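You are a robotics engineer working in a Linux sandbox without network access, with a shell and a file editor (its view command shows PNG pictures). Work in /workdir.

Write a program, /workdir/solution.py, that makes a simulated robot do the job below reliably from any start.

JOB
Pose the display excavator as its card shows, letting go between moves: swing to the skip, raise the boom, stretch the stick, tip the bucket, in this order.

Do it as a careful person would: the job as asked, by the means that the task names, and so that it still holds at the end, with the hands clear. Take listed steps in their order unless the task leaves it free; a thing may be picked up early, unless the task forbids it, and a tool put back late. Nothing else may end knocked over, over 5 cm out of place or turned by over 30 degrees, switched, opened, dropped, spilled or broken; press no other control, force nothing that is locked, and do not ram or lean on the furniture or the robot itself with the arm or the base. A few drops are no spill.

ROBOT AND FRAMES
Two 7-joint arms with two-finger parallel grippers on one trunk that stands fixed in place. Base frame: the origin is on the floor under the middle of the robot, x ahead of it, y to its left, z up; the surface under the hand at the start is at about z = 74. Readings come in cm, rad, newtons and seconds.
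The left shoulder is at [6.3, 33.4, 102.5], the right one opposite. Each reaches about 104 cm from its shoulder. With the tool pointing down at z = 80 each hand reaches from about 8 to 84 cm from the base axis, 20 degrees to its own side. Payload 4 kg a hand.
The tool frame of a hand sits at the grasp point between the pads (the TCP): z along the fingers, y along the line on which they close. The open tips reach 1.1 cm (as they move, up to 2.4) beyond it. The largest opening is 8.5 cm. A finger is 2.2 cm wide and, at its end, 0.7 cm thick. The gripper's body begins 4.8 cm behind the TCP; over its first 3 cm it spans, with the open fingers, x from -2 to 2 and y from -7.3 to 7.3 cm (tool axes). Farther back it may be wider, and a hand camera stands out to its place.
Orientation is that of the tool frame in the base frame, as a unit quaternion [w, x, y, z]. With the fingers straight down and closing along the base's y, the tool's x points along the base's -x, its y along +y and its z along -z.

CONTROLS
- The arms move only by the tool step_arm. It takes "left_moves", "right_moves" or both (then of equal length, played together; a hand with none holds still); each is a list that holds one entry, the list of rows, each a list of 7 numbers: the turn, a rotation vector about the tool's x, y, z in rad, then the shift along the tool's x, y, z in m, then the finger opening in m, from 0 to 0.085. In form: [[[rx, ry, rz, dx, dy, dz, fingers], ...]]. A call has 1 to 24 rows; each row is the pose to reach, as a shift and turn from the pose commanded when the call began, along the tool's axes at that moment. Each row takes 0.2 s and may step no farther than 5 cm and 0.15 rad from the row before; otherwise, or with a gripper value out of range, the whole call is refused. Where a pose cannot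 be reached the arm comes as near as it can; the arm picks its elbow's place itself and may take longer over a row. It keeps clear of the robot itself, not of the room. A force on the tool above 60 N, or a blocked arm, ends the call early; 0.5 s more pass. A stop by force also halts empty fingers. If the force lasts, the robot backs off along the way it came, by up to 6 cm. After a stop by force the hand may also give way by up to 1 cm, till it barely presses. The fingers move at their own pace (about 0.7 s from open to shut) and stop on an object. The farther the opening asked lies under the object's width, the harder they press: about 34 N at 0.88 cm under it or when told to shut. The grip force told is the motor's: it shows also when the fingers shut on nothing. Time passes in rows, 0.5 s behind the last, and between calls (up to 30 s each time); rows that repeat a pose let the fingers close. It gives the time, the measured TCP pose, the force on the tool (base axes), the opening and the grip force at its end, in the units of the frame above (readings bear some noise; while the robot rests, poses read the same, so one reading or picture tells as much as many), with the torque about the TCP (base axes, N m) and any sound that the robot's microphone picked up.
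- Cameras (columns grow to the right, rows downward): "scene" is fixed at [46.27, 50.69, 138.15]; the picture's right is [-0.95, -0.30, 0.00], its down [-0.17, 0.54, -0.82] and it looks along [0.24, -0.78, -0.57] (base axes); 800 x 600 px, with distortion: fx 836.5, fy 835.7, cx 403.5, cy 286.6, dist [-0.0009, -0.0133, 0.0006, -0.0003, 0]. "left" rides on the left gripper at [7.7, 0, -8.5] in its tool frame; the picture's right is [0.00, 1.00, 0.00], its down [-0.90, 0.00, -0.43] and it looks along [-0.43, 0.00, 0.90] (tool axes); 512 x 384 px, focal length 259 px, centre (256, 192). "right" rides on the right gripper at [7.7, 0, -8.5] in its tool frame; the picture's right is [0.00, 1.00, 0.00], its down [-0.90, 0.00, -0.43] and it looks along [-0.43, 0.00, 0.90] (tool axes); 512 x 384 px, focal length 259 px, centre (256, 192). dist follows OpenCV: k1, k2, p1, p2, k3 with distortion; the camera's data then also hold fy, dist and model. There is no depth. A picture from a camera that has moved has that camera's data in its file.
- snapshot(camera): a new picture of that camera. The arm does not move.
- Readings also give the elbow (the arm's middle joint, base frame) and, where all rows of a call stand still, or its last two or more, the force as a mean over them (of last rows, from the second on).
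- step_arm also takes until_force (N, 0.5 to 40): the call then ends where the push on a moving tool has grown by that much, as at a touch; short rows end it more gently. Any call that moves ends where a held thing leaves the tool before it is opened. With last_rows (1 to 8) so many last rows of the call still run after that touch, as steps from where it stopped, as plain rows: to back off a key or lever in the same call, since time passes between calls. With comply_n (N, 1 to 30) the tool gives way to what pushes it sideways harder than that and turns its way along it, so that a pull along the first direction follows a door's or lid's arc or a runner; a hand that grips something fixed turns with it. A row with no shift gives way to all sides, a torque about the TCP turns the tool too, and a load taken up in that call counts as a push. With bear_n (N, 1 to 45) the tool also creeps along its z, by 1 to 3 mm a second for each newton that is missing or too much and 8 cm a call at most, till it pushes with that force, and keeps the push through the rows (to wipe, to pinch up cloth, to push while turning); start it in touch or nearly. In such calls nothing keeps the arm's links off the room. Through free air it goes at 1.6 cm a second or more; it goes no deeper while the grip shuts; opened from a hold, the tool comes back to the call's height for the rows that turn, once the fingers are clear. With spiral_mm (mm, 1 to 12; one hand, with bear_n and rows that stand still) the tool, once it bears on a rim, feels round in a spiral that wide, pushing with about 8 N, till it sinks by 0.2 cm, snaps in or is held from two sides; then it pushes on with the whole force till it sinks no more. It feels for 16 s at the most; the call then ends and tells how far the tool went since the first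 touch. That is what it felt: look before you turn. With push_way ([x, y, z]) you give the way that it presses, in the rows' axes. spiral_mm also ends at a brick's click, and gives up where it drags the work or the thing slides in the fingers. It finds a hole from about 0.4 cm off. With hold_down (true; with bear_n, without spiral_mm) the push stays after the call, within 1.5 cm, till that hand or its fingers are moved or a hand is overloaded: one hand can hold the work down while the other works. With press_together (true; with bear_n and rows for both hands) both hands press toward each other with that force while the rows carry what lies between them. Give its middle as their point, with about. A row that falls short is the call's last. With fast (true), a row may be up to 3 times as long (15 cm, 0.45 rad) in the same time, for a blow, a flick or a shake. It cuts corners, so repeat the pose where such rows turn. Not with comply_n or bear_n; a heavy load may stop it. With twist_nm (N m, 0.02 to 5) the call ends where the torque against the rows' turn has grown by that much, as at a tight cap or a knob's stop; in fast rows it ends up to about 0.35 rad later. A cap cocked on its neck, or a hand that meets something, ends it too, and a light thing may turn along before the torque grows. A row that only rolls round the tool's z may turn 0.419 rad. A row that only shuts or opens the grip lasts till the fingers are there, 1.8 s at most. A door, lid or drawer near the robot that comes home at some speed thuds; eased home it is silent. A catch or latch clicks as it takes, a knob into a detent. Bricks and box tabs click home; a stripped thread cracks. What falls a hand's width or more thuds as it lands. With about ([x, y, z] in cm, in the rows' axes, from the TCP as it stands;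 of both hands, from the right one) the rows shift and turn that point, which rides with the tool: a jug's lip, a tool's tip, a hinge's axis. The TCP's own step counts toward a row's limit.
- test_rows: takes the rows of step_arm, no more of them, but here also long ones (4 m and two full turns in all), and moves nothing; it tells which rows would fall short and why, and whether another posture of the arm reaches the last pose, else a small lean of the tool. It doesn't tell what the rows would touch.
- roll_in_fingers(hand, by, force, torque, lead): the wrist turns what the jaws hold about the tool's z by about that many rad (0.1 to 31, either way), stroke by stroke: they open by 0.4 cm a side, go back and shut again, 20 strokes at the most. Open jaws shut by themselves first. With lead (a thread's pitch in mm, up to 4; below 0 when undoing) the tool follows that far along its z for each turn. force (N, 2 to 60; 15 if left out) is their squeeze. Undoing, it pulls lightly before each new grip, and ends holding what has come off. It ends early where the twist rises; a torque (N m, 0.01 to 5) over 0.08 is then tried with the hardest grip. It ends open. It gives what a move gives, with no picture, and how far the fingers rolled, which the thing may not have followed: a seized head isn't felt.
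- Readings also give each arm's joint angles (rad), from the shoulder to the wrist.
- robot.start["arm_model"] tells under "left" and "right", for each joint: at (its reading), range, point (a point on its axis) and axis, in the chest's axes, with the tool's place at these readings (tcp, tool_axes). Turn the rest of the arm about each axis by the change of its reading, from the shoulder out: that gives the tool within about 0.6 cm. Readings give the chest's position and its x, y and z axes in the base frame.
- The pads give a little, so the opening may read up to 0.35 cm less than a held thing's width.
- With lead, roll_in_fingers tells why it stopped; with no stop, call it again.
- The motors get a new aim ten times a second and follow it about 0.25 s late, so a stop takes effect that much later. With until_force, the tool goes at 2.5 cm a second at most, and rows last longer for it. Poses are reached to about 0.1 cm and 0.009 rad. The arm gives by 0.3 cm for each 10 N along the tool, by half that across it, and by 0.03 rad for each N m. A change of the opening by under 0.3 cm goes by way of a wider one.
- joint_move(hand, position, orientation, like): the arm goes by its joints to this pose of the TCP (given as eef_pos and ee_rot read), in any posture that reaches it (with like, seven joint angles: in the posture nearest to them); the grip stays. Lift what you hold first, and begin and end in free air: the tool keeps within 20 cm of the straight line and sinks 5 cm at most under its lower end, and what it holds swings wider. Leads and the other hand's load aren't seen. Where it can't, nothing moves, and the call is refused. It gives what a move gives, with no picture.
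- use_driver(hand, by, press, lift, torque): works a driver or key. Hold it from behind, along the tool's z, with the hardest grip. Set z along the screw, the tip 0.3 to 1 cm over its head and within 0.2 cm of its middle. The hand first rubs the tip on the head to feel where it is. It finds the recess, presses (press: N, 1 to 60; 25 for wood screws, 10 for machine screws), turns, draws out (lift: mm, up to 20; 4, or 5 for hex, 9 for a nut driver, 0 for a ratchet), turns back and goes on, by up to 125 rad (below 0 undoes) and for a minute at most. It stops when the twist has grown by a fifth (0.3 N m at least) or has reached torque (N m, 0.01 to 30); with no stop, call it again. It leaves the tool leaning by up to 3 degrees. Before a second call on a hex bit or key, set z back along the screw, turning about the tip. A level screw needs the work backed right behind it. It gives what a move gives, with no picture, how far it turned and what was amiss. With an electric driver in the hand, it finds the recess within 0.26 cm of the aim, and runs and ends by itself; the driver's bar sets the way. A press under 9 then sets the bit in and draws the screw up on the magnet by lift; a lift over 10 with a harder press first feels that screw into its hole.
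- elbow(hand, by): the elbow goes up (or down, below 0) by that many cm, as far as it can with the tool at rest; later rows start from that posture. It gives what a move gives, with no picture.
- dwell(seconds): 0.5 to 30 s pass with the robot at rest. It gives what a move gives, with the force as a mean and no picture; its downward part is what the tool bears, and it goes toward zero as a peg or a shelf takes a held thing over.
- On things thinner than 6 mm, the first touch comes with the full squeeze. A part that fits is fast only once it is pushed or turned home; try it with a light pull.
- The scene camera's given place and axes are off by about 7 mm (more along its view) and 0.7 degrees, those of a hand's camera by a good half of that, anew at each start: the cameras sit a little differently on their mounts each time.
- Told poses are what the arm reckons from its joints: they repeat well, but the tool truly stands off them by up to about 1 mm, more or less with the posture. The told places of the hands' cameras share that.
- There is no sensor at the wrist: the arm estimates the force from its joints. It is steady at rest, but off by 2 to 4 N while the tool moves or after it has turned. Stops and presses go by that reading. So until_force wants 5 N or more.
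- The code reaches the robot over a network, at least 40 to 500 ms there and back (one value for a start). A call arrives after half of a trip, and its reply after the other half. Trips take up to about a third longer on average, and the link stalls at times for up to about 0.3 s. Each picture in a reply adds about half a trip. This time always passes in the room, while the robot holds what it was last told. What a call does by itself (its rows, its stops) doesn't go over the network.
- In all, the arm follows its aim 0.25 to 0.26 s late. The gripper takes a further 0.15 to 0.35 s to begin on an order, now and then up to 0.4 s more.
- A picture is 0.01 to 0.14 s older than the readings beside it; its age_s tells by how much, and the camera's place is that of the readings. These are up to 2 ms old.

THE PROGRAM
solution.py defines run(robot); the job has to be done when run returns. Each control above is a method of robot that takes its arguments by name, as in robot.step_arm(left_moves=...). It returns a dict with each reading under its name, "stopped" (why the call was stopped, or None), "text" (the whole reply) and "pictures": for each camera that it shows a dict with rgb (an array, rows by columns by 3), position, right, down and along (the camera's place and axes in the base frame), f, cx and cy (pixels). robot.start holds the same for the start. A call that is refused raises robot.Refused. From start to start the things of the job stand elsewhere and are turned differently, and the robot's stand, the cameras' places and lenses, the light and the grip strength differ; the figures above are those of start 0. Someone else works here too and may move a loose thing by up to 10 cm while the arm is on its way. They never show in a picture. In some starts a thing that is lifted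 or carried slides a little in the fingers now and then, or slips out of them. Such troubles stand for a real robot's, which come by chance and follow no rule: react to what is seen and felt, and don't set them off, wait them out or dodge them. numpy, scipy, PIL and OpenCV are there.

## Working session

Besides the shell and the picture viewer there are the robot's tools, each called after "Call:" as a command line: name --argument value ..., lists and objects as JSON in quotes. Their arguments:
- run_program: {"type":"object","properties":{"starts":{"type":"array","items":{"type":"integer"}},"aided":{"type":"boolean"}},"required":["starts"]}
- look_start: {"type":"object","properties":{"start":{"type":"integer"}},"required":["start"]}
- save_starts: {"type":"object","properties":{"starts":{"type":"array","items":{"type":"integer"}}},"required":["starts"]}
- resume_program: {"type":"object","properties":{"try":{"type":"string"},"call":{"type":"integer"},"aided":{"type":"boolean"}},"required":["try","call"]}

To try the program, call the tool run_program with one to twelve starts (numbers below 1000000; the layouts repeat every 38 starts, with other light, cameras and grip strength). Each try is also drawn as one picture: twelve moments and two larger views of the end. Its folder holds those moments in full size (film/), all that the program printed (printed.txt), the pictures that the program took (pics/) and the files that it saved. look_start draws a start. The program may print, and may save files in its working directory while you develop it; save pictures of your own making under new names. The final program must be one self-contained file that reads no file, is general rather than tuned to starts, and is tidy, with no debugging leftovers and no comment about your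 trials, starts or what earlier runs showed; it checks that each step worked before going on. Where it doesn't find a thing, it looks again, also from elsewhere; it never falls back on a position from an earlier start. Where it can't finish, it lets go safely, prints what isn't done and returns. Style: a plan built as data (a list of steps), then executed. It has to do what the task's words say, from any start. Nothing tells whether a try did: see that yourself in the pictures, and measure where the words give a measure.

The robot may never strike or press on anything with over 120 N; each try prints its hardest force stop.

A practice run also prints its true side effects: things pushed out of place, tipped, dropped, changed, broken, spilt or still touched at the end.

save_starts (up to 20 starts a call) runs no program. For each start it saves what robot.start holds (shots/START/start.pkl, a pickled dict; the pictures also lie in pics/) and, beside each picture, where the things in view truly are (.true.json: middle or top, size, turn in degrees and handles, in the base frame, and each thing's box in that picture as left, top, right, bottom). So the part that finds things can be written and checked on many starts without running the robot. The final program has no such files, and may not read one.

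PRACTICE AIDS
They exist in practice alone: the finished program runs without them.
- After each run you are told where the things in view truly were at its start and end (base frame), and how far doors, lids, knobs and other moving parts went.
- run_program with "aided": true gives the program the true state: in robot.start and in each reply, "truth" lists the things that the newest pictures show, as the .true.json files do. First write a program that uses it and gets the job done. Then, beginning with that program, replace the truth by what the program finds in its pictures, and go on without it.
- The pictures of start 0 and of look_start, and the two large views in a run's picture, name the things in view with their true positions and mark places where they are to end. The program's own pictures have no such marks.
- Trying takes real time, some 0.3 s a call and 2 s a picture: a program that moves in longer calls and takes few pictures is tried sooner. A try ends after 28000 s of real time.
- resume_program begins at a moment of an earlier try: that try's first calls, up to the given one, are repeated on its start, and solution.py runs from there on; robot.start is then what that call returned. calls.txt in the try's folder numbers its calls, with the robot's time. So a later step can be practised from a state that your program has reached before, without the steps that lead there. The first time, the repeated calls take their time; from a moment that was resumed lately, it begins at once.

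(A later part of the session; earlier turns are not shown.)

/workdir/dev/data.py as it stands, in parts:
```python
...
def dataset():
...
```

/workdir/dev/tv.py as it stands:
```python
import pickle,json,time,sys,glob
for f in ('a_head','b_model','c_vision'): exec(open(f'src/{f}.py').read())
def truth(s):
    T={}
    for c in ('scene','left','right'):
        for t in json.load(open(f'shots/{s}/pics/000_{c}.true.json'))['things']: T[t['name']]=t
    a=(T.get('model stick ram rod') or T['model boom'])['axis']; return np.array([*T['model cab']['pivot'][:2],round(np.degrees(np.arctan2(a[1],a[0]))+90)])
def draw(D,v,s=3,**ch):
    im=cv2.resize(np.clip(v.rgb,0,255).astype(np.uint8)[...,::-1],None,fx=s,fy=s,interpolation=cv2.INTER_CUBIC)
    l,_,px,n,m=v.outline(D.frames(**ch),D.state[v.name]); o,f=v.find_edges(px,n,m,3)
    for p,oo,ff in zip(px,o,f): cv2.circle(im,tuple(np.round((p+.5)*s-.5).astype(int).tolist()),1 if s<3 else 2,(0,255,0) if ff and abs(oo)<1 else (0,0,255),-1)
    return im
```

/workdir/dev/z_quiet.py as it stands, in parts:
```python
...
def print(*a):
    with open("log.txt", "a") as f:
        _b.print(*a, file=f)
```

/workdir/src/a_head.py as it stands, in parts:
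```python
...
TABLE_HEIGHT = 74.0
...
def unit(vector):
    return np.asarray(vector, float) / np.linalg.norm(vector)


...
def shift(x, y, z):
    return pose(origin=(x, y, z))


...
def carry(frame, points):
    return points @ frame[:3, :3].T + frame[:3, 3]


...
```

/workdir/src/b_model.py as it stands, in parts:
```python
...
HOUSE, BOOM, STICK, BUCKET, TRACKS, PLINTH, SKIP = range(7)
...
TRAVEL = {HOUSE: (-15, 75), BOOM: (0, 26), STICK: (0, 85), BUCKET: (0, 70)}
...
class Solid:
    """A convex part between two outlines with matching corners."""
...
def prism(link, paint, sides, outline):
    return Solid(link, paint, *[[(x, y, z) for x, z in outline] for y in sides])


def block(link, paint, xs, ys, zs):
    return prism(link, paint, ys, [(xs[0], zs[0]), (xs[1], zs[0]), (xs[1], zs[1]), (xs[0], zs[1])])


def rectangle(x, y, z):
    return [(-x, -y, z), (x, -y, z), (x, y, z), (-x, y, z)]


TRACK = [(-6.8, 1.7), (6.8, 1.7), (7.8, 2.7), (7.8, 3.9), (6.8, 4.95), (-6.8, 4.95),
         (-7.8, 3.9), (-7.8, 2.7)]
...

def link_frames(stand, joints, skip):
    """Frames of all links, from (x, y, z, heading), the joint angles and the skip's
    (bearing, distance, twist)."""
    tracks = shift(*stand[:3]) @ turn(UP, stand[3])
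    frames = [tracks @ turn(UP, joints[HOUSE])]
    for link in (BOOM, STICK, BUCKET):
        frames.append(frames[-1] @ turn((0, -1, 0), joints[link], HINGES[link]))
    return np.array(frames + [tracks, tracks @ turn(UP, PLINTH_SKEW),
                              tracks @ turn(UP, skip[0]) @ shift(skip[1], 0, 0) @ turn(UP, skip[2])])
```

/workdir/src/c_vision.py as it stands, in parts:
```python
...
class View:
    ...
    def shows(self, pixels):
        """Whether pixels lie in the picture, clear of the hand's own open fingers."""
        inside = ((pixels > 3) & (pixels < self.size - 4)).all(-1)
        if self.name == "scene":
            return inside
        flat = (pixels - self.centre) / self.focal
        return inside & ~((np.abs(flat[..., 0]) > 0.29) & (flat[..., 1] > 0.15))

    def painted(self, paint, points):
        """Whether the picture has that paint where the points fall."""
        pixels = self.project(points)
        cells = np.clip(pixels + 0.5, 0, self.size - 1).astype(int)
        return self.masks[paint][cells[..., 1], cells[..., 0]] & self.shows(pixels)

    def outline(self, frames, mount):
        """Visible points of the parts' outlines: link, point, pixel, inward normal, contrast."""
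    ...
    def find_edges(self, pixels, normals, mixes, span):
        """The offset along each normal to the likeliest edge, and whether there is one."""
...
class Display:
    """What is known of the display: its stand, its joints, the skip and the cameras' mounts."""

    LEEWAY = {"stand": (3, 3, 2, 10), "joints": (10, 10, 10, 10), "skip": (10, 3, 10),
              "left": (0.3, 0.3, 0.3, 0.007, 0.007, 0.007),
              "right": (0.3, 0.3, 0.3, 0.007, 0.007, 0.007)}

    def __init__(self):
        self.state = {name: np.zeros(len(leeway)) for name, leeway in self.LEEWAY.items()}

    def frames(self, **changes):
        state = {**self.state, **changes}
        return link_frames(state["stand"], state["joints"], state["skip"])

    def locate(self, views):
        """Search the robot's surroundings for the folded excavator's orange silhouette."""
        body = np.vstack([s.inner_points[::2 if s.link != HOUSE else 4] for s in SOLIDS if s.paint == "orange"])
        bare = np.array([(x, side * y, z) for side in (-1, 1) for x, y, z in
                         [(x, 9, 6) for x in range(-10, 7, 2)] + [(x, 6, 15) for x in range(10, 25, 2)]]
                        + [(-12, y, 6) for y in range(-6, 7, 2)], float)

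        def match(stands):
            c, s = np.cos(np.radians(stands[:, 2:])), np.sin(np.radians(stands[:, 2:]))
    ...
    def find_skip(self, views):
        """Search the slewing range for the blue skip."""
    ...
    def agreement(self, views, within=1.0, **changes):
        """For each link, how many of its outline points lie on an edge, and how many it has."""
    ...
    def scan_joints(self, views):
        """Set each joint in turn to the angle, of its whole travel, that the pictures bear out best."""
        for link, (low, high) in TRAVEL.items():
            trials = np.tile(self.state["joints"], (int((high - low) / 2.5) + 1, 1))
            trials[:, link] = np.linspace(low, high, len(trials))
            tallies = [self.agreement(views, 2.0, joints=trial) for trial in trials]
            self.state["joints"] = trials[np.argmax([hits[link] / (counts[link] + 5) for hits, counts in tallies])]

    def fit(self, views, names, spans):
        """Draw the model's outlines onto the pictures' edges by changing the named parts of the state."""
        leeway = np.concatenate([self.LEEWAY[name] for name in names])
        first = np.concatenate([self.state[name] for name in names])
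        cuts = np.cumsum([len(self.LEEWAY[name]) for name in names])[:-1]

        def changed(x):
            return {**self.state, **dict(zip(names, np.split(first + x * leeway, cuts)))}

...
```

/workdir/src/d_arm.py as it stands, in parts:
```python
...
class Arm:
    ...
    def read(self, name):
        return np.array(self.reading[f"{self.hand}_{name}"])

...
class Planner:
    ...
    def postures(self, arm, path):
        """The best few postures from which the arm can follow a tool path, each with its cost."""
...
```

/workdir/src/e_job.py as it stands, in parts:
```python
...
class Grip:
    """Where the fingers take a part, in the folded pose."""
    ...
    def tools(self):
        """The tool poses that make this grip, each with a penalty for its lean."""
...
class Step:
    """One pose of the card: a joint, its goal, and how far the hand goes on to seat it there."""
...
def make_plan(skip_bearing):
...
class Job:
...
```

```bash
cd /workdir && python - <<'EOF'
s=open('src/b_model.py').read()
a=s.index('TRACK = ['); b=s.index('def link_frames')
s=s[:a]+'''TRACK = [(-6.8, 1.45), (6.8, 1.45), (7.93, 2.5), (7.93, 3.93), (6.8, 5.09), (-6.8, 5.09),
         (-7.93, 3.93), (-7.93, 2.5)]
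SOLIDS = [
    block(PLINTH, "dark", (-11.45, 29.47), (-10.95, 16.18), (0, 1.39)),
    block(PLINTH, "sand", (-10.77, 28.79), (-10.2, 15.56), (1.39, 1.41)),
    Solid(SKIP, "blue", rectangle(3.19, 2.63, 1.41), rectangle(4.0, 3.4, 4.8)),
    prism(TRACKS, "dark", (-5.26, -3.15), TRACK),
    prism(TRACKS, "dark", (3.15, 5.26), TRACK),
    prism(HOUSE, "orange", (-4.65, 4.65),
          [(-7.88, 5.73), (-0.08, 5.73), (-0.08, 9.52), (-7.88, 9.52), (-8.4, 8.92), (-8.4, 6.25)]),
    block(HOUSE, "orange", (-0.08, 3.39), (-4.65, -2.37), (5.73, 8.16)),
    block(HOUSE, "white", (0.04, 4.47), (2.42, 4.8), (5.73, 11.68)),
    block(HOUSE, "grey", (-6.93, -2.65), (-3.38, 3.38), (9.52, 9.95)),
    prism(BOOM, "orange", (-0.76, 0.76),
          [(1.15, 7.95), (2.82, 7.59), (9.28, 14.1), (9.15, 17.29), (7.2, 16.4)]),
    prism(BOOM, "orange", (-0.76, 0.76), [(9.28, 14.1), (19.2, 14.43), (19.2, 15.69), (9.15, 17.29)]),
    prism(STICK, "orange", (-0.64, 0.64),
          [(13.77, 8.57), (14.71, 7.88), (20.03, 14.15), (21.52, 17.99), (20.87, 18.37), (18.14, 15.68)]),
    prism(BUCKET, "grey", (-2.0, 2.0),
          [(10.05, 9.6), (9.83, 7.29), (10.31, 6.0), (11.52, 5.56), (13.03, 6.41), (13.48, 9.13)]),
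    prism(BUCKET, "grey", (-0.93, 0.93), [(12.99, 6.15), (14.61, 5.58), (14.46, 7.89), (13.4, 8.81)]),
]


'''+s[b:]
open('src/b_model.py','w').write(s)
EOF
cat > dev/t5.py <<'EOF'
import pickle,sys,time
for f in ('a_head','b_model','c_vision','d_arm','e_job'): exec(open(f'src/{f}.py').read())
class R: start=pickle.load(open('shots/3/start.pkl','rb'))
job=Job(R); P=job.planner
print(P.arms[0].low,P.arms[0].high)
G={'stick side':(2,Grip(STICK,(16.7,0,10.5),(0,1,0),(-0.815,0,0.58),(0,12,24,36,-12,-24),1.0,3.3,4.5)),
'stick front':(2,Grip(STICK,(16.7,0,10.9),(-0.815,0,0.58),(0,-1,0),(0,20,35,45),0.3,1.3,4)),
'bucket side':(3,Grip(BUCKET,(12.05,-2.0,7.5),(0,1,0),(0.1,0,0.995),(0,10,20,30,-10,-20,-30),0.6,3.75,5.4)),
'bucket front':(3,Grip(BUCKET,(11.6,0,7.4),(0.3,0,0.95),(0,-1,0),(0,20,35,45),0.3,4,6))}
plan=make_plan(50)
for stand in [(55.5,-15.2,244),(55.5,-10.2,244),(55.5,-5.2,244),(60.5,-15.2,244),(65.5,-.2,244),(50,-15,244),(55,-22,244),(64,50,-71),(30,-40,199)]:
    job.display.state['stand']=np.array([stand[0],stand[1],74,stand[2]]); job.display.state['skip']=np.array([50,24,0.])
    print(stand)
    for name,(k,g) in G.items():
        job.display.state['joints']=np.array([50,26,0 if k==2 else 85,0.]); P.frames=job.display.frames()
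        st=Step(name,k,g,plan[k].goal,plan[k].overrun,1); out=[]
        for (pen,tool),(lean,side) in zip(g.tools(),product(g.leans,(1,-1))):
            arc=job.arc(st,tool,12); back=shift(0,0,-10)
            for arm in P.arms:
                o=P.postures(arm,[arc[0]@back,*arc,arc[-1]@back])
                if o: b=max(o,key=lambda x:x[2]); out.append(f"{arm.hand[0]}{lean}{'+' if side>0 else '-'}:{b[2]:.2f}/{b[3]:.0f}")
            if stand[:2]==(55.5,-15.2) and side>0 and 'front' in name: print('   ',lean,(np.linalg.inv(P.frames[HOUSE])@arc[0])[:3,2].round(2),(np.linalg.inv(P.frames[HOUSE])@arc[-1])[:3,2].round(2),(np.linalg.inv(P.frames[HOUSE])@arc[0])[:3,0].round(2))
        print('  ',name,' '.join(out),flush=True)
EOF
time python dev/t5.py
```

```text
[-3.05433 -2.19911 -3.05433  0.03491 -3.05433 -2.04204 -3.05433] [3.05433 2.19911 3.05433 2.53073 3.05433 2.04204 3.05433]
(55.5, -15.2, 244)
   stick side 
    0 [-0.99 -0.    0.16] [-0.19  0.   -0.98] [-0.16  0.   -0.99]
    20 [-0.98 -0.   -0.18] [ 0.16 -0.   -0.99] [ 0.18 -0.   -0.98]
    35 [-0.9   0.   -0.43] [ 0.41  0.   -0.91] [ 0.43 -0.   -0.9 ]
    45 [-0.81  0.   -0.58] [ 0.56  0.   -0.83] [ 0.58  0.   -0.81]
   stick front 
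   bucket side r0+:0.21/3 r0-:0.21/5 r10+:0.02/4 r10-:0.02/6 r-10-:0.36/0
    0 [-1.   -0.   -0.06] [-0.22  0.   -0.98] [ 0.06  0.   -1.  ]
    20 [-0.92  0.   -0.4 ] [ 0.13  0.   -0.99] [ 0.4  -0.   -0.92]
    35 [-0.78 -0.   -0.62] [ 0.38  0.   -0.92] [ 0.62  0.   -0.78]
    45 [-0.66  0.   -0.75] [ 0.54  0.   -0.84] [ 0.75 -0.   -0.66]
   bucket front 
(55.5, -10.2, 244)
   stick side 
   stick front 
   bucket side r0+:0.10/3 r0-:0.10/5 r-10-:0.26/0
   bucket front 
(55.5, -5.2, 244)
   stick side l12+:0.39/3 l12-:0.36/6 l24+:0.32/6 l24-:0.33/7 r36+:0.04/7 r36-:0.04/7
   stick front 
   bucket side r-10-:0.18/0
   bucket front 
(60.5, -15.2, 244)
   stick side r0+:0.12/1 r0-:0.11/4
   stick front 
   bucket side r0+:0.31/3 r0-:0.31/5 r10+:0.14/4 r10-:0.12/6 r-10-:0.34/0
   bucket front 
(65.5, -0.2, 244)
   stick side r0+:0.18/1 r0-:0.17/4 l12+:0.56/3 r12+:0.12/3 l12-:0.53/6 r12-:0.10/6 l24+:0.44/6 r24+:0.19/6 l24-:0.44/7 r24-:0.19/7 r36+:0.36/7 r36-:0.33/7
   stick front 
   bucket side r0+:0.23/3 r0-:0.23/5 r10+:0.13/4 r10-:0.14/6 r20+:0.13/6 r20-:0.12/6 r30+:0.21/6 r30-:0.21/6 r-10-:0.39/0
   bucket front 
(50, -15, 244)
   stick side 
   stick front 
   bucket side r0+:0.11/3 r0-:0.10/5 r-10-:0.26/0
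   bucket front 
(55, -22, 244)
   stick side r0+:0.12/1 r0-:0.11/4
   stick front 
   bucket side r0+:0.35/3 r0-:0.31/5 r10+:0.16/4 r10-:0.14/6 r-10-:0.33/0
   bucket front 
(64, 50, -71)
   stick side l0+:0.53/1 l0-:0.50/4 l12+:0.80/3 l12-:0.55/6 l24+:0.63/6 l24-:0.40/7 l36+:0.58/7 l36-:0.58/7
   stick front 
   bucket side l0+:0.21/3 l0-:0.19/5 l10+:0.57/4 l10-:0.52/6 l20+:0.63/6 l20-:0.67/6 l30+:0.44/6 l30-:0.76/6
   bucket front 
(30, -40, 199)
   stick side 
   stick front 
   bucket side 
   bucket front 
real	1m17.170s
user	1m16.748s
sys	0m0.428s
```

```bash
cd /workdir && python - <<'EOF'
s=open('dev/t5.py').read()
a=s.index("G={"); b=s.index("plan=make_plan")
s=s[:a]+'''G={'stick side':(2,Grip(STICK,(16.3,0,9.9),(0,1,0),(-0.815,0,0.58),(0,12,24,34,42,-12),1.0,3.3,4.5)),
'stick front':(2,Grip(STICK,(16.7,0,10.9),(-0.815,0,0.58),(0,-1,0),(35,45),0.3,1.3,4)),
'bucket side':(3,Grip(BUCKET,(12.05,-2.0,7.5),(0,1,0),(0.1,0,0.995),(0,10,20,30,40,-10,-20),0.6,3.75,5.4)),
'bucket front':(3,Grip(BUCKET,(11.6,0,7.4),(0.3,0,0.95),(0,-1,0),(35,45),0.3,4,6))}
'''+s[b:]
s=s.replace("shift(0,0,-10)","shift(0,0,-5.5)").replace("(65.5,-.2,244),(50,-15,244),(55,-22,244),(64,50,-71),(30,-40,199)","(55.5,-.2,244),(60.5,-5.2,244),(50.5,-10,244),(50,40,-71)").replace("if stand[:2]==","if 0 and stand[:2]==")
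open('dev/t5.py','w').write(s)
EOF
time python dev/t5.py
```

```text
[-3.05433 -2.19911 -3.05433  0.03491 -3.05433 -2.04204 -3.05433] [3.05433 2.19911 3.05433 2.53073 3.05433 2.04204 3.05433]
(55.5, -15.2, 244)
   stick side r0+:0.07/1 r0-:0.07/3 r42+:0.02/7 r42-:0.03/7
   stick front 
   bucket side r0+:0.27/3 r0-:0.26/5 r10+:0.10/4 r10-:0.09/6 r-10+:0.34/0 r-10-:0.31/1
   bucket front 
(55.5, -10.2, 244)
   stick side r42+:0.10/7 r42-:0.11/7
   stick front 
   bucket side r0+:0.17/3 r0-:0.17/5 r10+:0.03/4 r10-:0.02/6 r40+:0.04/6 r40-:0.04/6 r-10+:0.31/0 r-10-:0.30/1
   bucket front 
(55.5, -5.2, 244)
   stick side l12+:0.46/3 l12-:0.41/6 l24+:0.45/5 l24-:0.40/7 l34+:0.29/7 r34+:0.08/7 l34-:0.29/7 r34-:0.08/7 r42+:0.21/7 r42-:0.21/7
   stick front 
   bucket side r0+:0.10/3 r0-:0.10/5 r40+:0.11/6 r40-:0.12/6 r-10+:0.24/0 r-10-:0.24/1
   bucket front 
(60.5, -15.2, 244)
   stick side r0+:0.21/1 r0-:0.21/3 r12+:0.12/3 r12-:0.12/6 r24+:0.06/5 r24-:0.03/7 r34+:0.09/7 r34-:0.10/7 r42+:0.17/7 r42-:0.18/7
   stick front 
   bucket side r0+:0.35/3 r0-:0.32/5 r10+:0.23/4 r10-:0.22/6 r20+:0.13/6 r20-:0.11/6 r30+:0.10/6 r30-:0.08/6 r40+:0.14/6 r40-:0.14/6 r-10+:0.35/0 r-10-:0.35/1
   bucket front 
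(55.5, -0.2, 244)
   stick side l0+:0.42/1 l0-:0.38/3 l12+:0.66/3 l12-:0.48/6 l24+:0.66/5 r24+:0.04/5 l24-:0.52/7 r24-:0.04/7 l34+:0.62/7 r34+:0.18/7 l34-:0.40/7 r34-:0.18/7 l42+:0.65/7 r42+:0.31/7 l42-:0.49/7 r42-:0.33/7
   stick front 
   bucket side r0+:0.04/3 r0-:0.04/5 l10+:0.30/4 l10-:0.28/6 l20+:0.49/6 l20-:0.48/6 l30+:0.60/6 r30+:0.06/6 l30-:0.59/6 r30-:0.05/6 l40+:0.64/6 r40+:0.21/6 l40-:0.64/6 r40-:0.21/6 r-10+:0.18/0 r-10-:0.19/1
   bucket front 
(60.5, -5.2, 244)
   stick side r0+:0.15/1 r0-:0.15/3 l12+:0.34/3 r12+:0.09/3 l12-:0.33/6 r12-:0.09/6 l24+:0.12/5 r24+:0.10/5 l24-:0.13/7 r24-:0.11/7 r34+:0.21/7 r34-:0.21/7 r42+:0.31/7 r42-:0.29/7
   stick front 
   bucket side r0+:0.24/3 r0-:0.24/5 r10+:0.13/4 r10-:0.12/6 r20+:0.09/6 r20-:0.08/6 r30+:0.13/6 r30-:0.12/6 r40+:0.24/6 r40-:0.25/6 r-10+:0.37/0 r-10-:0.32/1
   bucket front 
(50.5, -10, 244)
   stick side 
   stick front 
   bucket side r0+:0.04/3 r0-:0.04/5 r-10+:0.19/0 r-10-:0.19/1
   bucket front 
(50, 40, -71)
   stick side l0+:0.46/1 r0+:0.39/1 l0-:0.54/3 r0-:0.65/3 l12+:0.57/3 r12+:0.61/3 l12-:0.69/6 r12-:0.83/6 l24+:0.67/5 r24+:0.81/5 l24-:0.64/7 r24-:0.82/7 l34+:0.45/7 r34+:0.74/7 l34-:0.44/7 r34-:0.65/7 l42+:0.30/7 r42+:0.44/7 l42-:0.29/7 r42-:0.71/7
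   stick front 
   bucket side l0+:0.36/3 r0+:0.58/3 l0-:0.39/5 r0-:0.69/5 l10+:0.66/4 r10+:0.31/4 l10-:0.60/6 r10-:0.81/6 l20+:0.68/6 r20+:0.75/6 l20-:0.65/6 r20-:0.86/6 l30+:0.70/6 r30+:0.96/6 l30-:0.70/6 r30-:0.67/6 l40+:0.51/6 r40+:0.74/6 l40-:0.50/6 r40-:0.77/6 l-10+:0.31/0 r-10+:0.63/0 l-10-:0.31/1 r-10-:0.68/1
   bucket front 
real	1m38.549s
user	1m37.012s
sys	0m0.695s
```

```bash
cd /workdir && python - <<'EOF'
s=open('dev/t5.py').read()
a=s.index("G={"); b=s.index("plan=make_plan")
s=s[:a]+'''def canted(link,pt,n,c,leans,*r):
    n=unit(n); v=np.array([0,1.,0]); c=np.radians(c)
    return Grip(link,pt,tuple(v*np.cos(c)-n*np.sin(c)),tuple(n*np.cos(c)+v*np.sin(c)),leans,*r)
G={'stick c15':(2,canted(STICK,(16.5,0,10.2),(0.815,0,-0.58),15,(0,-12,-24,-34),1.0,3.3,4.5)),
'stick c25':(2,canted(STICK,(16.5,0,10.2),(0.815,0,-0.58),25,(0,-12,-24,-34),1.0,3.3,4.5)),
'bucket c12':(3,canted(BUCKET,(12.05,-2.0,7.5),(-0.1,0,-0.995),12,(10,0,-10,-20,-30),0.6,3.75,5.4)),
}
'''+s[b:]
s=s.replace("(60.5,-15.2,244),","").replace(",(50,40,-71)","").replace("(60.5,-5.2,244),","")
open('dev/t6.py','w').write(s)
EOF
time python dev/t6.py
```

```text
[-3.05433 -2.19911 -3.05433  0.03491 -3.05433 -2.04204 -3.05433] [3.05433 2.19911 3.05433 2.53073 3.05433 2.04204 3.05433]
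(55.5, -15.2, 244)
   stick c15 r0+:0.19/3 r0-:0.19/0 r-12+:0.02/6 r-12-:0.02/3
   stick c25 r0+:0.29/2 r-12+:0.14/5 r-12-:0.13/2 r-24+:0.09/5 r-24-:0.08/5 r-34+:0.10/5 r-34-:0.10/5
   bucket c12 r10+:0.43/3 r10-:0.43/1 r0+:0.25/5 r0-:0.24/3 r-10+:0.07/5 r-10-:0.06/5
(55.5, -10.2, 244)
   stick c15 r0+:0.11/3 r0-:0.11/0 r-34+:0.05/6 r-34-:0.04/6
   stick c25 r0+:0.23/2 r-12+:0.10/5 r-12-:0.09/2 r-24+:0.09/5 r-24-:0.09/5 r-34+:0.15/5 r-34-:0.15/5
   bucket c12 r10+:0.33/3 r10-:0.32/1 r0+:0.14/5 r0-:0.15/3
(55.5, -5.2, 244)
   stick c15 r0+:0.06/3 r0-:0.06/0 r-34+:0.12/6 r-34-:0.11/6
   stick c25 r0+:0.18/2 r-12+:0.09/5 r-12-:0.07/2 r-24+:0.13/5 r-24-:0.12/5 r-34+:0.22/5 r-34-:0.21/5
   bucket c12 r10+:0.24/3 r10-:0.25/1 r0+:0.07/5 r0-:0.08/3
(55.5, -0.2, 244)
   stick c15 r0+:0.03/3 r0-:0.03/0 r-24+:0.08/6 r-24-:0.08/5 r-34+:0.22/6 r-34-:0.21/6
   stick c25 r0+:0.15/2 r-12+:0.10/5 r-12-:0.11/2 r-24+:0.17/5 r-24-:0.17/5 r-34+:0.30/5 r-34-:0.30/5
   bucket c12 r10+:0.17/3 r10-:0.18/1 r0+:0.03/5 r0-:0.03/3 r-30+:0.06/5 r-30-:0.05/5
(50.5, -10, 244)
   stick c15 
   stick c25 r0+:0.09/2
   bucket c12 r10+:0.20/3 r10-:0.21/1 r0+:0.02/5 r0-:0.02/3
real	0m40.397s
user	0m40.240s
sys	0m0.252s
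```

```bash
cd /workdir && python - <<'EOF'
s=open('src/c_vision.py').read()
s=s.replace("""        return inside & ~((np.abs(flat[..., 0]) > 0.29) & (flat[..., 1] > 0.15))""",
"""        across, down = np.abs(flat[..., 0]), flat[..., 1]
        return inside & ((across < 0.29) | (down < np.maximum(0.12, across - 0.4))) & (down < 0.62)""")
s=s.replace("(0.3, 0.3, 0.3, 0.007, 0.007, 0.007)","(0.3, 0.3, 0.6, 0.006, 0.006, 0.006)")
open('src/c_vision.py','w').write(s)
EOF
cat > dev/t7.py <<'EOF'
exec(open('dev/data.py').read().split("if __name__")[0])
np.set_printoptions(suppress=True,linewidth=200)
R=dataset()
def frac(D,V): 
    h,c=D.agreement(V); return (h/np.maximum(c,1)).round(2),c.astype(int)
for r in R:
    D=Display(); V=r['views']; t0=time.time()
    ok=D.locate(V[:1]); e0=D.state['stand']-r['stand']; ok2=D.find_skip(V[:1]); sk=D.state['skip'].copy()
    D.fit(V[:1],['stand','skip'],(12,8,6,4,3)); e1=D.state['stand']-r['stand']; a1=frac(D,V[:1])[0]
    D.fit(V[:3],['stand','skip',V[0].name],(12,8,6,4,3,2)); D.fit(V[:3],['stand','skip','joints',V[0].name],(3,2,2)); e2=D.state['stand']-r['stand']
    for e in (e0,e1,e2): e[3]=(e[3]+180)%360-180
    print(r['s'],ok,ok2,D.quality.round(2),e0.round(1),sk.round(1),e1.round(1),a1,'\n   ',e2.round(2),D.state['skip'].round(1),D.state['joints'].round(1),*frac(D,V[:3]),round(time.time()-t0,1))
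    for v,j in zip(V[3:],r['joints'][3:]):
        t0=time.time()
        D.state['joints']=j+np.random.normal(0,1,4)
        D.fit([v],[v.name],(10,6,4)); D.scan_joints([v]); js=D.state['joints'].copy()
        D.fit([v],[v.name,'joints'],(4,3,2,2))
        print('      ',v.name[0],j,(js-j).round(1),(D.state['joints']-j).round(1),*frac(D,[v]),round(time.time()-t0,1))
EOF
python dev/t7.py
```

```text
0 True True [0.84] [0.4 0.7 0.  0.5] [49.5 25.2  0. ] [-0.   0.3  0.8  0.1] [0.8  0.67 0.77 0.81 0.57 1.   0.99] 
    [-0.01  0.06  0.1  -0.23] [50. 24. -0.] [ 0.1 -0.2  0.3  0. ] [0.84 0.74 0.84 0.77 0.73 0.97 0.95] [ 465  210  122  115  191 1468  164] 2.5
       r [49.8  0.   0.1  0.1] [ 0.2  0.  -0.1  2.4] [-0.1  0.  -0.   0.1] [0.89 0.8  0.88 0.76 0.42 0.97 0.93] [166  75  33  51  80 309  61] 2.2
       r [48.9 26.   0.1  0.2] [ 1.1  0.   2.4 -0.2] [-0.1 -0.1  0.1 -0.8] [0.87 0.76 0.96 0.79 0.47 0.97 0.84] [171  93  52  43  78 294  63] 2.2
       r [48.5 26.  84.8  0. ] [ 1.5  0.  -2.3 10. ] [ 0.1  0.1 -0.6  1.6] [0.83 0.81 0.79 0.92 0.53 0.92 0.84] [172  91  43  36  78 335  62] 2.1
       r [48.5 26.  85.  70. ] [ 1.5  0.  -2.5 -2.5] [-0.2  0.1  0.  -1.6] [0.83 0.81 0.71 0.77 0.52 0.92 0.84] [172  91  42  26  77 332  62] 2.0
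1 True True [0.79] [ 0.1 -0.2  0.   0.5] [50.2 24.5  0. ] [ 0.3 -0.1 -0.2  0. ] [0.85 0.65 0.79 0.93 0.74 0.95 0.86] 
    [-0.16 -0.02  0.08  0.05] [50.1 24.  -0.1] [ 0.1 -0.1 -0.   0.9] [0.84 0.75 0.85 0.89 0.84 0.95 0.89] [ 464  211  121  128  194 1508  141] 2.9
       l [50.3  0.   0.1  0.1] [-0.3  0.  -0.1 -0.1] [-0.   0.  -0.1  0.2] [0.89 0.83 0.88 0.75 0.46 0.98 0.87] [166  76  34  53  80 314  61] 2.2
       l [49.5 26.   0.1  0.2] [ 0.5 -2.6 -0.1  2.3] [-0.  -0.3  0.2 -0.8] [0.81 0.73 0.9  0.79 0.45 0.99 0.84] [170  93  52  42  77 294  63] 1.9
       l [49.7 26.  85.   0. ] [-2.2  0.   0.   0. ] [-0.1  0.  -0.2  0.4] [0.82 0.73 0.84 0.94 0.44 0.97 0.86] [170  91  43  34  77 334  63] 1.6
       l [49.8 26.  85.  70. ] [ -2.3   0.  -65.  -70. ] [ -0.1   0.2 -63.5 -68.5] [0.83 0.69 0.14 0.02 0.47 0.99 0.84] [170  95  80  40  77 299  63] 1.8
19 True True [0.87] [-0.1  0.2  0.   0. ] [51.  24.8  0. ] [-0.2  0.2  0.3  0.1] [0.74 0.51 0.67 0.81 0.58 1.   0.99] 
    [-0.08  0.02  0.03 -0.04] [50. 24.  0.] [ 0.  -0.  -0.1  1.1] [0.85 0.78 0.84 0.76 0.79 0.96 0.96] [ 475  210  123  119  191 1498  168] 2.2
       l [50.7  0.1  0.1  0.1] [-0.7 -0.1 -0.1  2.4] [-0.  -0.1  0.1  0.3] [0.9  0.84 0.88 0.76 0.47 0.98 0.97] [166  76  33  50  79 295  61] 1.8
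       l [50.  26.   0.1  0.2] [2.5 0.  2.4 2.3] [-0.1 -0.2  0.3 -1.2] [0.85 0.79 0.83 0.81 0.51 0.99 0.83] [169  92  52  42  79 279  64] 1.7
       l [50. 26. 85.  0.] [ 2.5  0.  -5.  15. ] [-0.  -0.1 -0.   0.6] [0.85 0.82 0.79 0.89 0.53 0.99 0.9 ] [169  89  43  36  78 323  63] 1.7
       l [50.1 26.  85.  70. ] [-0.1  0.   0.  -2.5] [-0.3  0.1 -0.  -0.9] [0.86 0.8  0.79 0.77 0.51 0.99 0.84] [170  89  42  26  78 323  63] 1.7
24 True True [0.87] [0.  0.1 0.  0.5] [50.5 25.7  0. ] [ 0.  -0.1  0.5 -0. ] [0.78 0.72 0.75 0.88 0.71 1.   0.99] 
    [-0.09  0.1  -0.01 -0.08] [50.  24.  -0.1] [ 0.1 -0.1  0.1  0.4] [0.84 0.77 0.89 0.77 0.83 0.97 0.97] [ 478  210  123  115  191 1488  163] 2.3
       r [50.3  0.   0.1  0.1] [-0.3  0.  -0.1 -0.1] [-0.1  0.1 -0.1  1.5] [0.89 0.84 0.85 0.77 0.46 0.99 0.9 ] [166  75  33  53  79 303  62] 1.7
       r [49.6 26.   0.1  0.2] [ 0.4  0.   2.4 -0.2] [-0.  -0.2  0.3 -1. ] [0.85 0.81 0.81 0.81 0.46 0.98 0.84] [171  91  52  43  78 290  64] 1.7
       r [49.5 26.  85.   0. ] [0.5 0.  0.  0. ] [-0.1  0.  -0.2  0.2] [0.85 0.79 0.84 0.89 0.55 0.99 0.84] [172  92  43  36  78 334  63] 1.7
       r [49.6 26.  85.  70. ] [ -2.1   0.  -77.5 -32.5] [  0.    0.1 -73.5 -38. ] [0.84 0.77 0.26 0.02 0.51 0.99 0.83] [172  95  70  42  78 296  63] 1.7
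25 True True [0.82] [-0.4  0.3  0.   0.5] [49.5 24.1  0. ] [-0.3  0.5 -0.1 -0.5] [0.77 0.64 0.75 0.91 0.81 0.98 0.98] 
    [-0.03 -0.09  0.03 -0.1 ] [50. 24.  0.] [-0.  -0.1  0.   1.2] [0.84 0.76 0.84 0.83 0.88 0.97 0.97] [ 473  212  122  121  190 1485  172] 2.0
       l [50.6  0.   0.1  0.1] [-0.6  0.  -0.1  2.4] [-0.1  0.1  0.  -0. ] [0.88 0.8  0.91 0.75 0.45 0.99 0.89] [165  75  34  52  80 306  61] 1.8
       l [50.9 26.   0.1  0.2] [-0.9  0.  -0.1 -0.2] [-0.  -0.2  0.3 -1.2] [0.84 0.76 0.85 0.76 0.55 0.99 0.84] [171  93  52  42  77 294  64] 1.8
       l [50.8 26.  85.   0. ] [ 1.7  0.  -2.5 10. ] [ 0.   0.  -0.3  1.1] [0.83 0.78 0.79 0.86 0.49 0.99 0.83] [171  91  43  35  78 331  64] 1.8
       l [50.7 26.  84.9 70. ] [ 1.8  0.  -2.4 -2.5] [-0.1 -0.1  0.2 -2. ] [0.86 0.76 0.79 0.8  0.44 0.99 0.84] [169  91  43  25  78 331  64] 1.8
26 True True [0.88] [0.2 0.4 0.  0.5] [51.8 25.2  0. ] [ 0.2  0.3  0.5 -0.1] [0.92 0.55 0.77 0.6  0.66 0.98 0.8 ] 
    [-0.11  0.02  0.09 -0.04] [50.1 24.  -0.2] [-0.  -0.2  0.2  0.3] [0.88 0.75 0.83 0.73 0.84 0.95 0.89] [ 459  211  122  131  193 1467  140] 2.4
       l [50.5  0.   0.1  0.1] [-0.5  0.  -0.1 -0.1] [-0.1  0.1  0.1  0.3] [0.92 0.83 0.88 0.69 0.43 0.96 0.9 ] [165  75  34  54  79 295  62] 1.9
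       l [50.  26.   0.1  0.2] [-2.5  0.  -0.1 -0.2] [-0.1 -0.   0.  -0.7] [0.83 0.78 0.93 0.75 0.65 0.94 1.  ] [153  97  57  44  52 147  26] 1.7
       l [50.1 26.  85.   0. ] [ -0.1  -2.6 -10.   42.5] [  0.1  -0.1 -12.5  45.2] [0.81 0.71 0.28 0.2  0.56 0.94 0.96] [154  96  80  50  52 161  26] 1.6
       l [50.1 26.  85.  70. ] [-0.1 -2.6  0.  -5. ] [-0.4 -0.3  0.5 -2.5] [0.79 0.73 0.76 0.75 0.62 0.94 0.93] [153  95  68  55  52 167  27] 1.7
3 True True [0.87] [0.4 0.9 0.  0.5] [49.5 25.5  0. ] [0.  0.5 1.  0.2] [0.84 0.71 0.75 0.75 0.9  1.   0.99] 
    [-0.01  0.05  0.09 -0.05] [50.  24.   0.1] [ 0.  -0.1  0.2  0.3] [0.86 0.79 0.88 0.81 0.91 0.98 0.96] [ 463  210  123  116  190 1457  165] 2.0
       r [50.3  0.   0.1  0.1] [-0.3  0.  -0.1  2.4] [-0.2  0.2 -0.2  1. ] [0.89 0.87 0.88 0.8  0.4  0.95 0.79] [166  75  34  54  82 320  63] 1.7
       r [50.1 26.   0.1  0.2] [-0.1  0.  -0.1 -0.2] [-0.2  0.1  0.2 -1.1] [0.85 0.79 0.88 0.76 0.46 0.99 0.81] [169  92  52  42  78 287  63] 1.9
9 True True [0.83] [-0.2  0.2  0.   0. ] [51.  24.5  0. ] [-0.1  0.4 -0.6  0. ] [0.87 0.65 0.76 0.4  0.48 0.96 0.88] 
    [-0.13 -0.1   0.07 -0.17] [50.1 24.  -0.3] [ 0.1 -0.1  0.2 -0. ] [0.85 0.73 0.82 0.6  0.75 0.95 0.89] [ 470  211  124  124  195 1507  141] 2.3
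       l [50.5  0.   0.1  0.1] [-0.5  0.  -0.1  2.4] [0.  0.1 0.1 0.2] [0.86 0.75 0.89 0.8  0.42 0.98 0.89] [166  75  35  49  80 298  62] 1.9
       l [50.3 26.   0.1  0.2] [-0.3  0.  -0.1  2.3] [-0.1  0.1  0.  -0.5] [0.84 0.79 0.88 0.74 0.49 0.98 0.84] [172  94  52  43  78 285  64] 1.7
       l [50.1 26.  85.   0. ] [-0.1  0.   0.   0. ] [-0.   0.2 -0.1 -0.5] [0.84 0.76 0.85 0.86 0.47 0.98 0.81] [172  91  47  37  78 326  64] 1.9
       l [50. 26. 85. 70.] [-2.5  0.   0.   0. ] [-0.4  0.2 -0.  -1.1] [0.82 0.74 0.84 0.93 0.58 0.9  0.94] [153  94  67  54  52 169  33] 1.8
```

```bash
cd /workdir && python - <<'EOF'
s=open('src/c_vision.py').read()
a=s.index('    def locate(self, views):'); b=s.index('    def fit(self')
s=s[:a]+'''    def middle(self):
        """A point amid the excavator and its arm."""
        return carry(self.frames()[HOUSE], np.array([10.0, 0, 9 + self.state["joints"][BOOM] / 6]))

    def locate(self, views):
        """Search the robot's surroundings for the folded excavator's orange silhouette.
        Gives the share of it that the best picture shows."""
        body = np.vstack([s.inner_points[::4 if s.link == HOUSE else 2]
                          for s in SOLIDS if s.paint == "orange"])
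        bare = np.array([(x, y, 6) for x in range(-10, 7, 2) for y in (-9, 9)]
                        + [(x, y, 15) for x in range(10, 25, 2) for y in (-6, 6)]
                        + [(-12, y, 6) for y in range(-6, 7, 2)])

        def share(points, stands):
            x, y, z = points.T
            c, s = np.cos(np.radians(stands[:, 2:])), np.sin(np.radians(stands[:, 2:]))
            placed = np.stack(np.broadcast_arrays(
                stands[:, :1] + c * x - s * y, stands[:, 1:2] + s * x + c * y, TABLE_HEIGHT + z), -1)
            return np.array([view.painted("orange", placed).mean(1) for view in views])

        def match(stands):
            return (share(body, stands) - share(bare, stands)).sum(0)

        grid = np.array(list(product(range(15, 106, 3), range(-96, 97, 3), range(0, 360, 12))))
        core = np.array(list(product((-6, -3, 0), (-3, 0, 3), [8])))
        grid = grid[share(core, grid).any(0)]
        if not len(grid):
            return 0.0
        scores = np.concatenate([match(part) for part in np.array_split(grid, 1 + len(grid) // 2000)])
        stands = grid[np.argsort(-scores)[:12]]
        for scale in (1.0, 1.0, 0.5, 0.25, 0.12):
            moves = np.array(list(product(range(-2, 3), repeat=3))) * (scale, scale, 4 * scale)
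            stands = np.array([(s + moves)[match(s + moves).argmax()] for s in stands])
        best = stands[match(stands).argmax()]
        self.state["stand"] = np.insert(best, 2, TABLE_HEIGHT)
        return share(body, best[None]).max()

    def find_skip(self, view):
        """Search the slewing range for the blue skip; whether it is there."""
        points = next(s for s in SOLIDS if s.link == SKIP).inner_points
        places = np.array(list(product(np.arange(*TRAVEL[HOUSE], 1.5), np.arange(14, 34, 0.7), [0])))
        clouds = np.array([carry(self.frames(skip=place)[SKIP], points) for place in places])
        scores = view.painted("blue", clouds).mean(1)
        self.state["skip"] = places[scores >= 0.97 * scores.max()].mean(0)
        return scores.max() > 0.5

    def agreement(self, views, within, **changes):
        """For each link, the share of its outline that lies on an edge; low if little of it shows."""
        frames = self.frames(**changes)
        hits, counts = np.zeros((2, len(frames)))
        for view in views:
            links, _, pixels, normals, mixes = view.outline(frames, self.state[view.name])
            offsets, found = view.find_edges(pixels, normals, mixes, within + 2)
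            hits += np.bincount(links, found & (np.abs(offsets) < within), len(frames))
            counts += np.bincount(links, minlength=len(frames))
        return hits / np.maximum(counts, 25)

    def agrees(self, views, links, within=1.0):
        return (self.agreement(views, within)[list(links)] > 0.55).all()

    def scan(self, views, link):
        """Set a joint to the angle, of its whole travel, that the pictures bear out best."""
        angles = np.arange(TRAVEL[link][0], TRAVEL[link][1] + 1, 2.0)
        trials = np.tile(self.state["joints"], (len(angles), 1))
        trials[:, link] = angles
        self.state["joints"] = max(trials, key=lambda trial: self.agreement(views, 1.5, joints=trial)[link])

    def measure(self, views, *unknowns):
        """Read the joints, and any further parts of the state, off pictures taken with one camera;
        whether the pictures bear the result out."""
        names = [views[0].name, *unknowns]
        self.fit(views, names, (12, 8, 6, 4))
        self.fit(views, names + ["joints"], (6, 4, 3, 2))
        for link in TRAVEL:
            if not self.agrees(views, [link]):
                self.scan(views, link)
                self.fit(views, names + ["joints"], (6, 4, 3, 2))
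        return self.agrees(views, [*TRAVEL, PLINTH])

'''+s[b:]
open('src/c_vision.py','w').write(s)
EOF
cat > dev/t8.py <<'EOF'
exec(open('dev/data.py').read().split("if __name__")[0])
np.set_printoptions(suppress=True,linewidth=200)
rng=np.random.default_rng(int(sys.argv[1]))
R=dataset()
for r in R[int(sys.argv[1])%2::2]:
    D=Display(); V=r['views']; t0=time.time()
    q=D.locate(V[:1]); ok2=D.find_skip(V[0])
    D.fit(V[:1],['stand','skip'],(12,8,6,4,3)); a1=D.agreement(V[:1],2.5)
    ok=D.measure(V[:3],'stand','skip'); e2=D.state['stand']-r['stand']; e2[3]=(e2[3]+180)%360-180
    print(r['s'],round(q,2),ok2,a1.round(2),ok,e2.round(2),D.state['skip'].round(1),D.state['joints'].round(1),round(time.time()-t0,1))
    for k,(v,j) in enumerate(zip(V[3:],r['joints'][3:])):
        out=[]
        for trial in range(5):
            g=j.copy()
            if trial==1: g+=rng.normal(0,2,4)
            if trial==2: g[k]+=rng.choice([-1,1])*rng.uniform(4,15)
            if trial==3: g[k]=rng.uniform(*TRAVEL[k])
            if trial==4: g=np.array([rng.uniform(*TRAVEL[i]) for i in range(4)])
            D.state['joints']=g.copy(); D.state[v.name]=np.zeros(6)
            ok=D.measure([v]); e=D.state['joints']-j
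            good=(np.abs(e)<[.6,.6,1.2,3]).all()
            out.append('ok' if ok and good else f"{'FALSE' if ok else 'rej'}{(g-j).round()}{e.round(1)}{D.agreement([v],1)[:4].round(2)}")
        print('    ',k,*out,flush=True)
EOF
(python dev/t8.py 0 > dev/o0.txt &  python dev/t8.py 1 > dev/o1.txt; wait); cat dev/o0.txt dev/o1.txt
```

```text
0 0.84 True [0.95 0.83 0.93 0.84 0.7  0.98 1.  ] True [-0.01  0.06  0.1  -0.22] [50. 24. -0.] [ 0.2 -0.2  0.3  0. ] 3.8
     0 ok ok ok ok ok
     1 ok ok ok ok ok
     2 ok ok ok ok ok
     3 ok ok ok ok ok
19 0.87 True [0.94 0.9  0.95 0.9  0.73 1.   1.  ] True [-0.08  0.02  0.03 -0.04] [50. 24.  0.] [ 0.  -0.  -0.1  1. ] 3.5
     0 ok ok ok ok ok
     1 ok ok ok ok ok
     2 ok ok ok ok ok
     3 ok ok ok ok ok
25 0.82 True [0.94 0.81 0.93 0.91 0.85 1.   1.  ] True [-0.03 -0.09  0.03 -0.1 ] [50. 24. -0.] [-0.  -0.1 -0.   1.2] 5.1
     0 ok ok ok ok ok
     1 ok ok ok ok ok
     2 ok ok ok ok ok
     3 ok ok ok ok ok
3 0.87 True [0.97 0.87 0.95 0.91 0.93 1.   1.  ] True [-0.01  0.05  0.09 -0.05] [50. 24.  0.] [-0.  -0.1  0.1  0.3] 4.1
     0 ok ok ok ok ok
     1 ok ok ok ok ok
1 0.79 True [0.93 0.8  0.93 0.98 0.8  0.99 0.82] True [-0.16 -0.03  0.08  0.05] [50.1 24.  -0.1] [ 0.1 -0.1 -0.1  0.9] 4.0
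     0 ok ok ok ok ok
     1 ok ok ok ok ok
     2 ok ok ok ok ok
     3 ok ok ok ok ok
24 0.87 True [0.96 0.83 0.93 0.91 0.74 1.   1.  ] True [-0.09  0.1  -0.01 -0.08] [50.  24.  -0.1] [ 0.1 -0.1  0.1  0.4] 3.1
     0 ok ok ok ok ok
     1 ok ok ok ok ok
     2 ok ok ok ok ok
     3 ok ok ok ok ok
26 0.88 True [0.95 0.8  0.93 0.7  0.71 0.96 0.98] True [-0.11  0.02  0.09 -0.04] [50.1 24.  -0.1] [ 0.  -0.2  0.2  0.4] 4.4
     0 ok ok ok ok ok
     1 ok ok ok ok ok
     2 ok ok ok ok ok
     3 ok ok ok ok ok
9 0.83 True [0.95 0.8  0.95 0.64 0.53 1.   0.92] True [-0.12 -0.1   0.07 -0.17] [50.1 24.  -0.2] [ 0.  -0.1  0.1  0.1] 3.4
     0 ok ok ok ok ok
     1 ok ok ok ok ok
     2 ok ok ok ok ok
     3 ok ok ok ok ok
```

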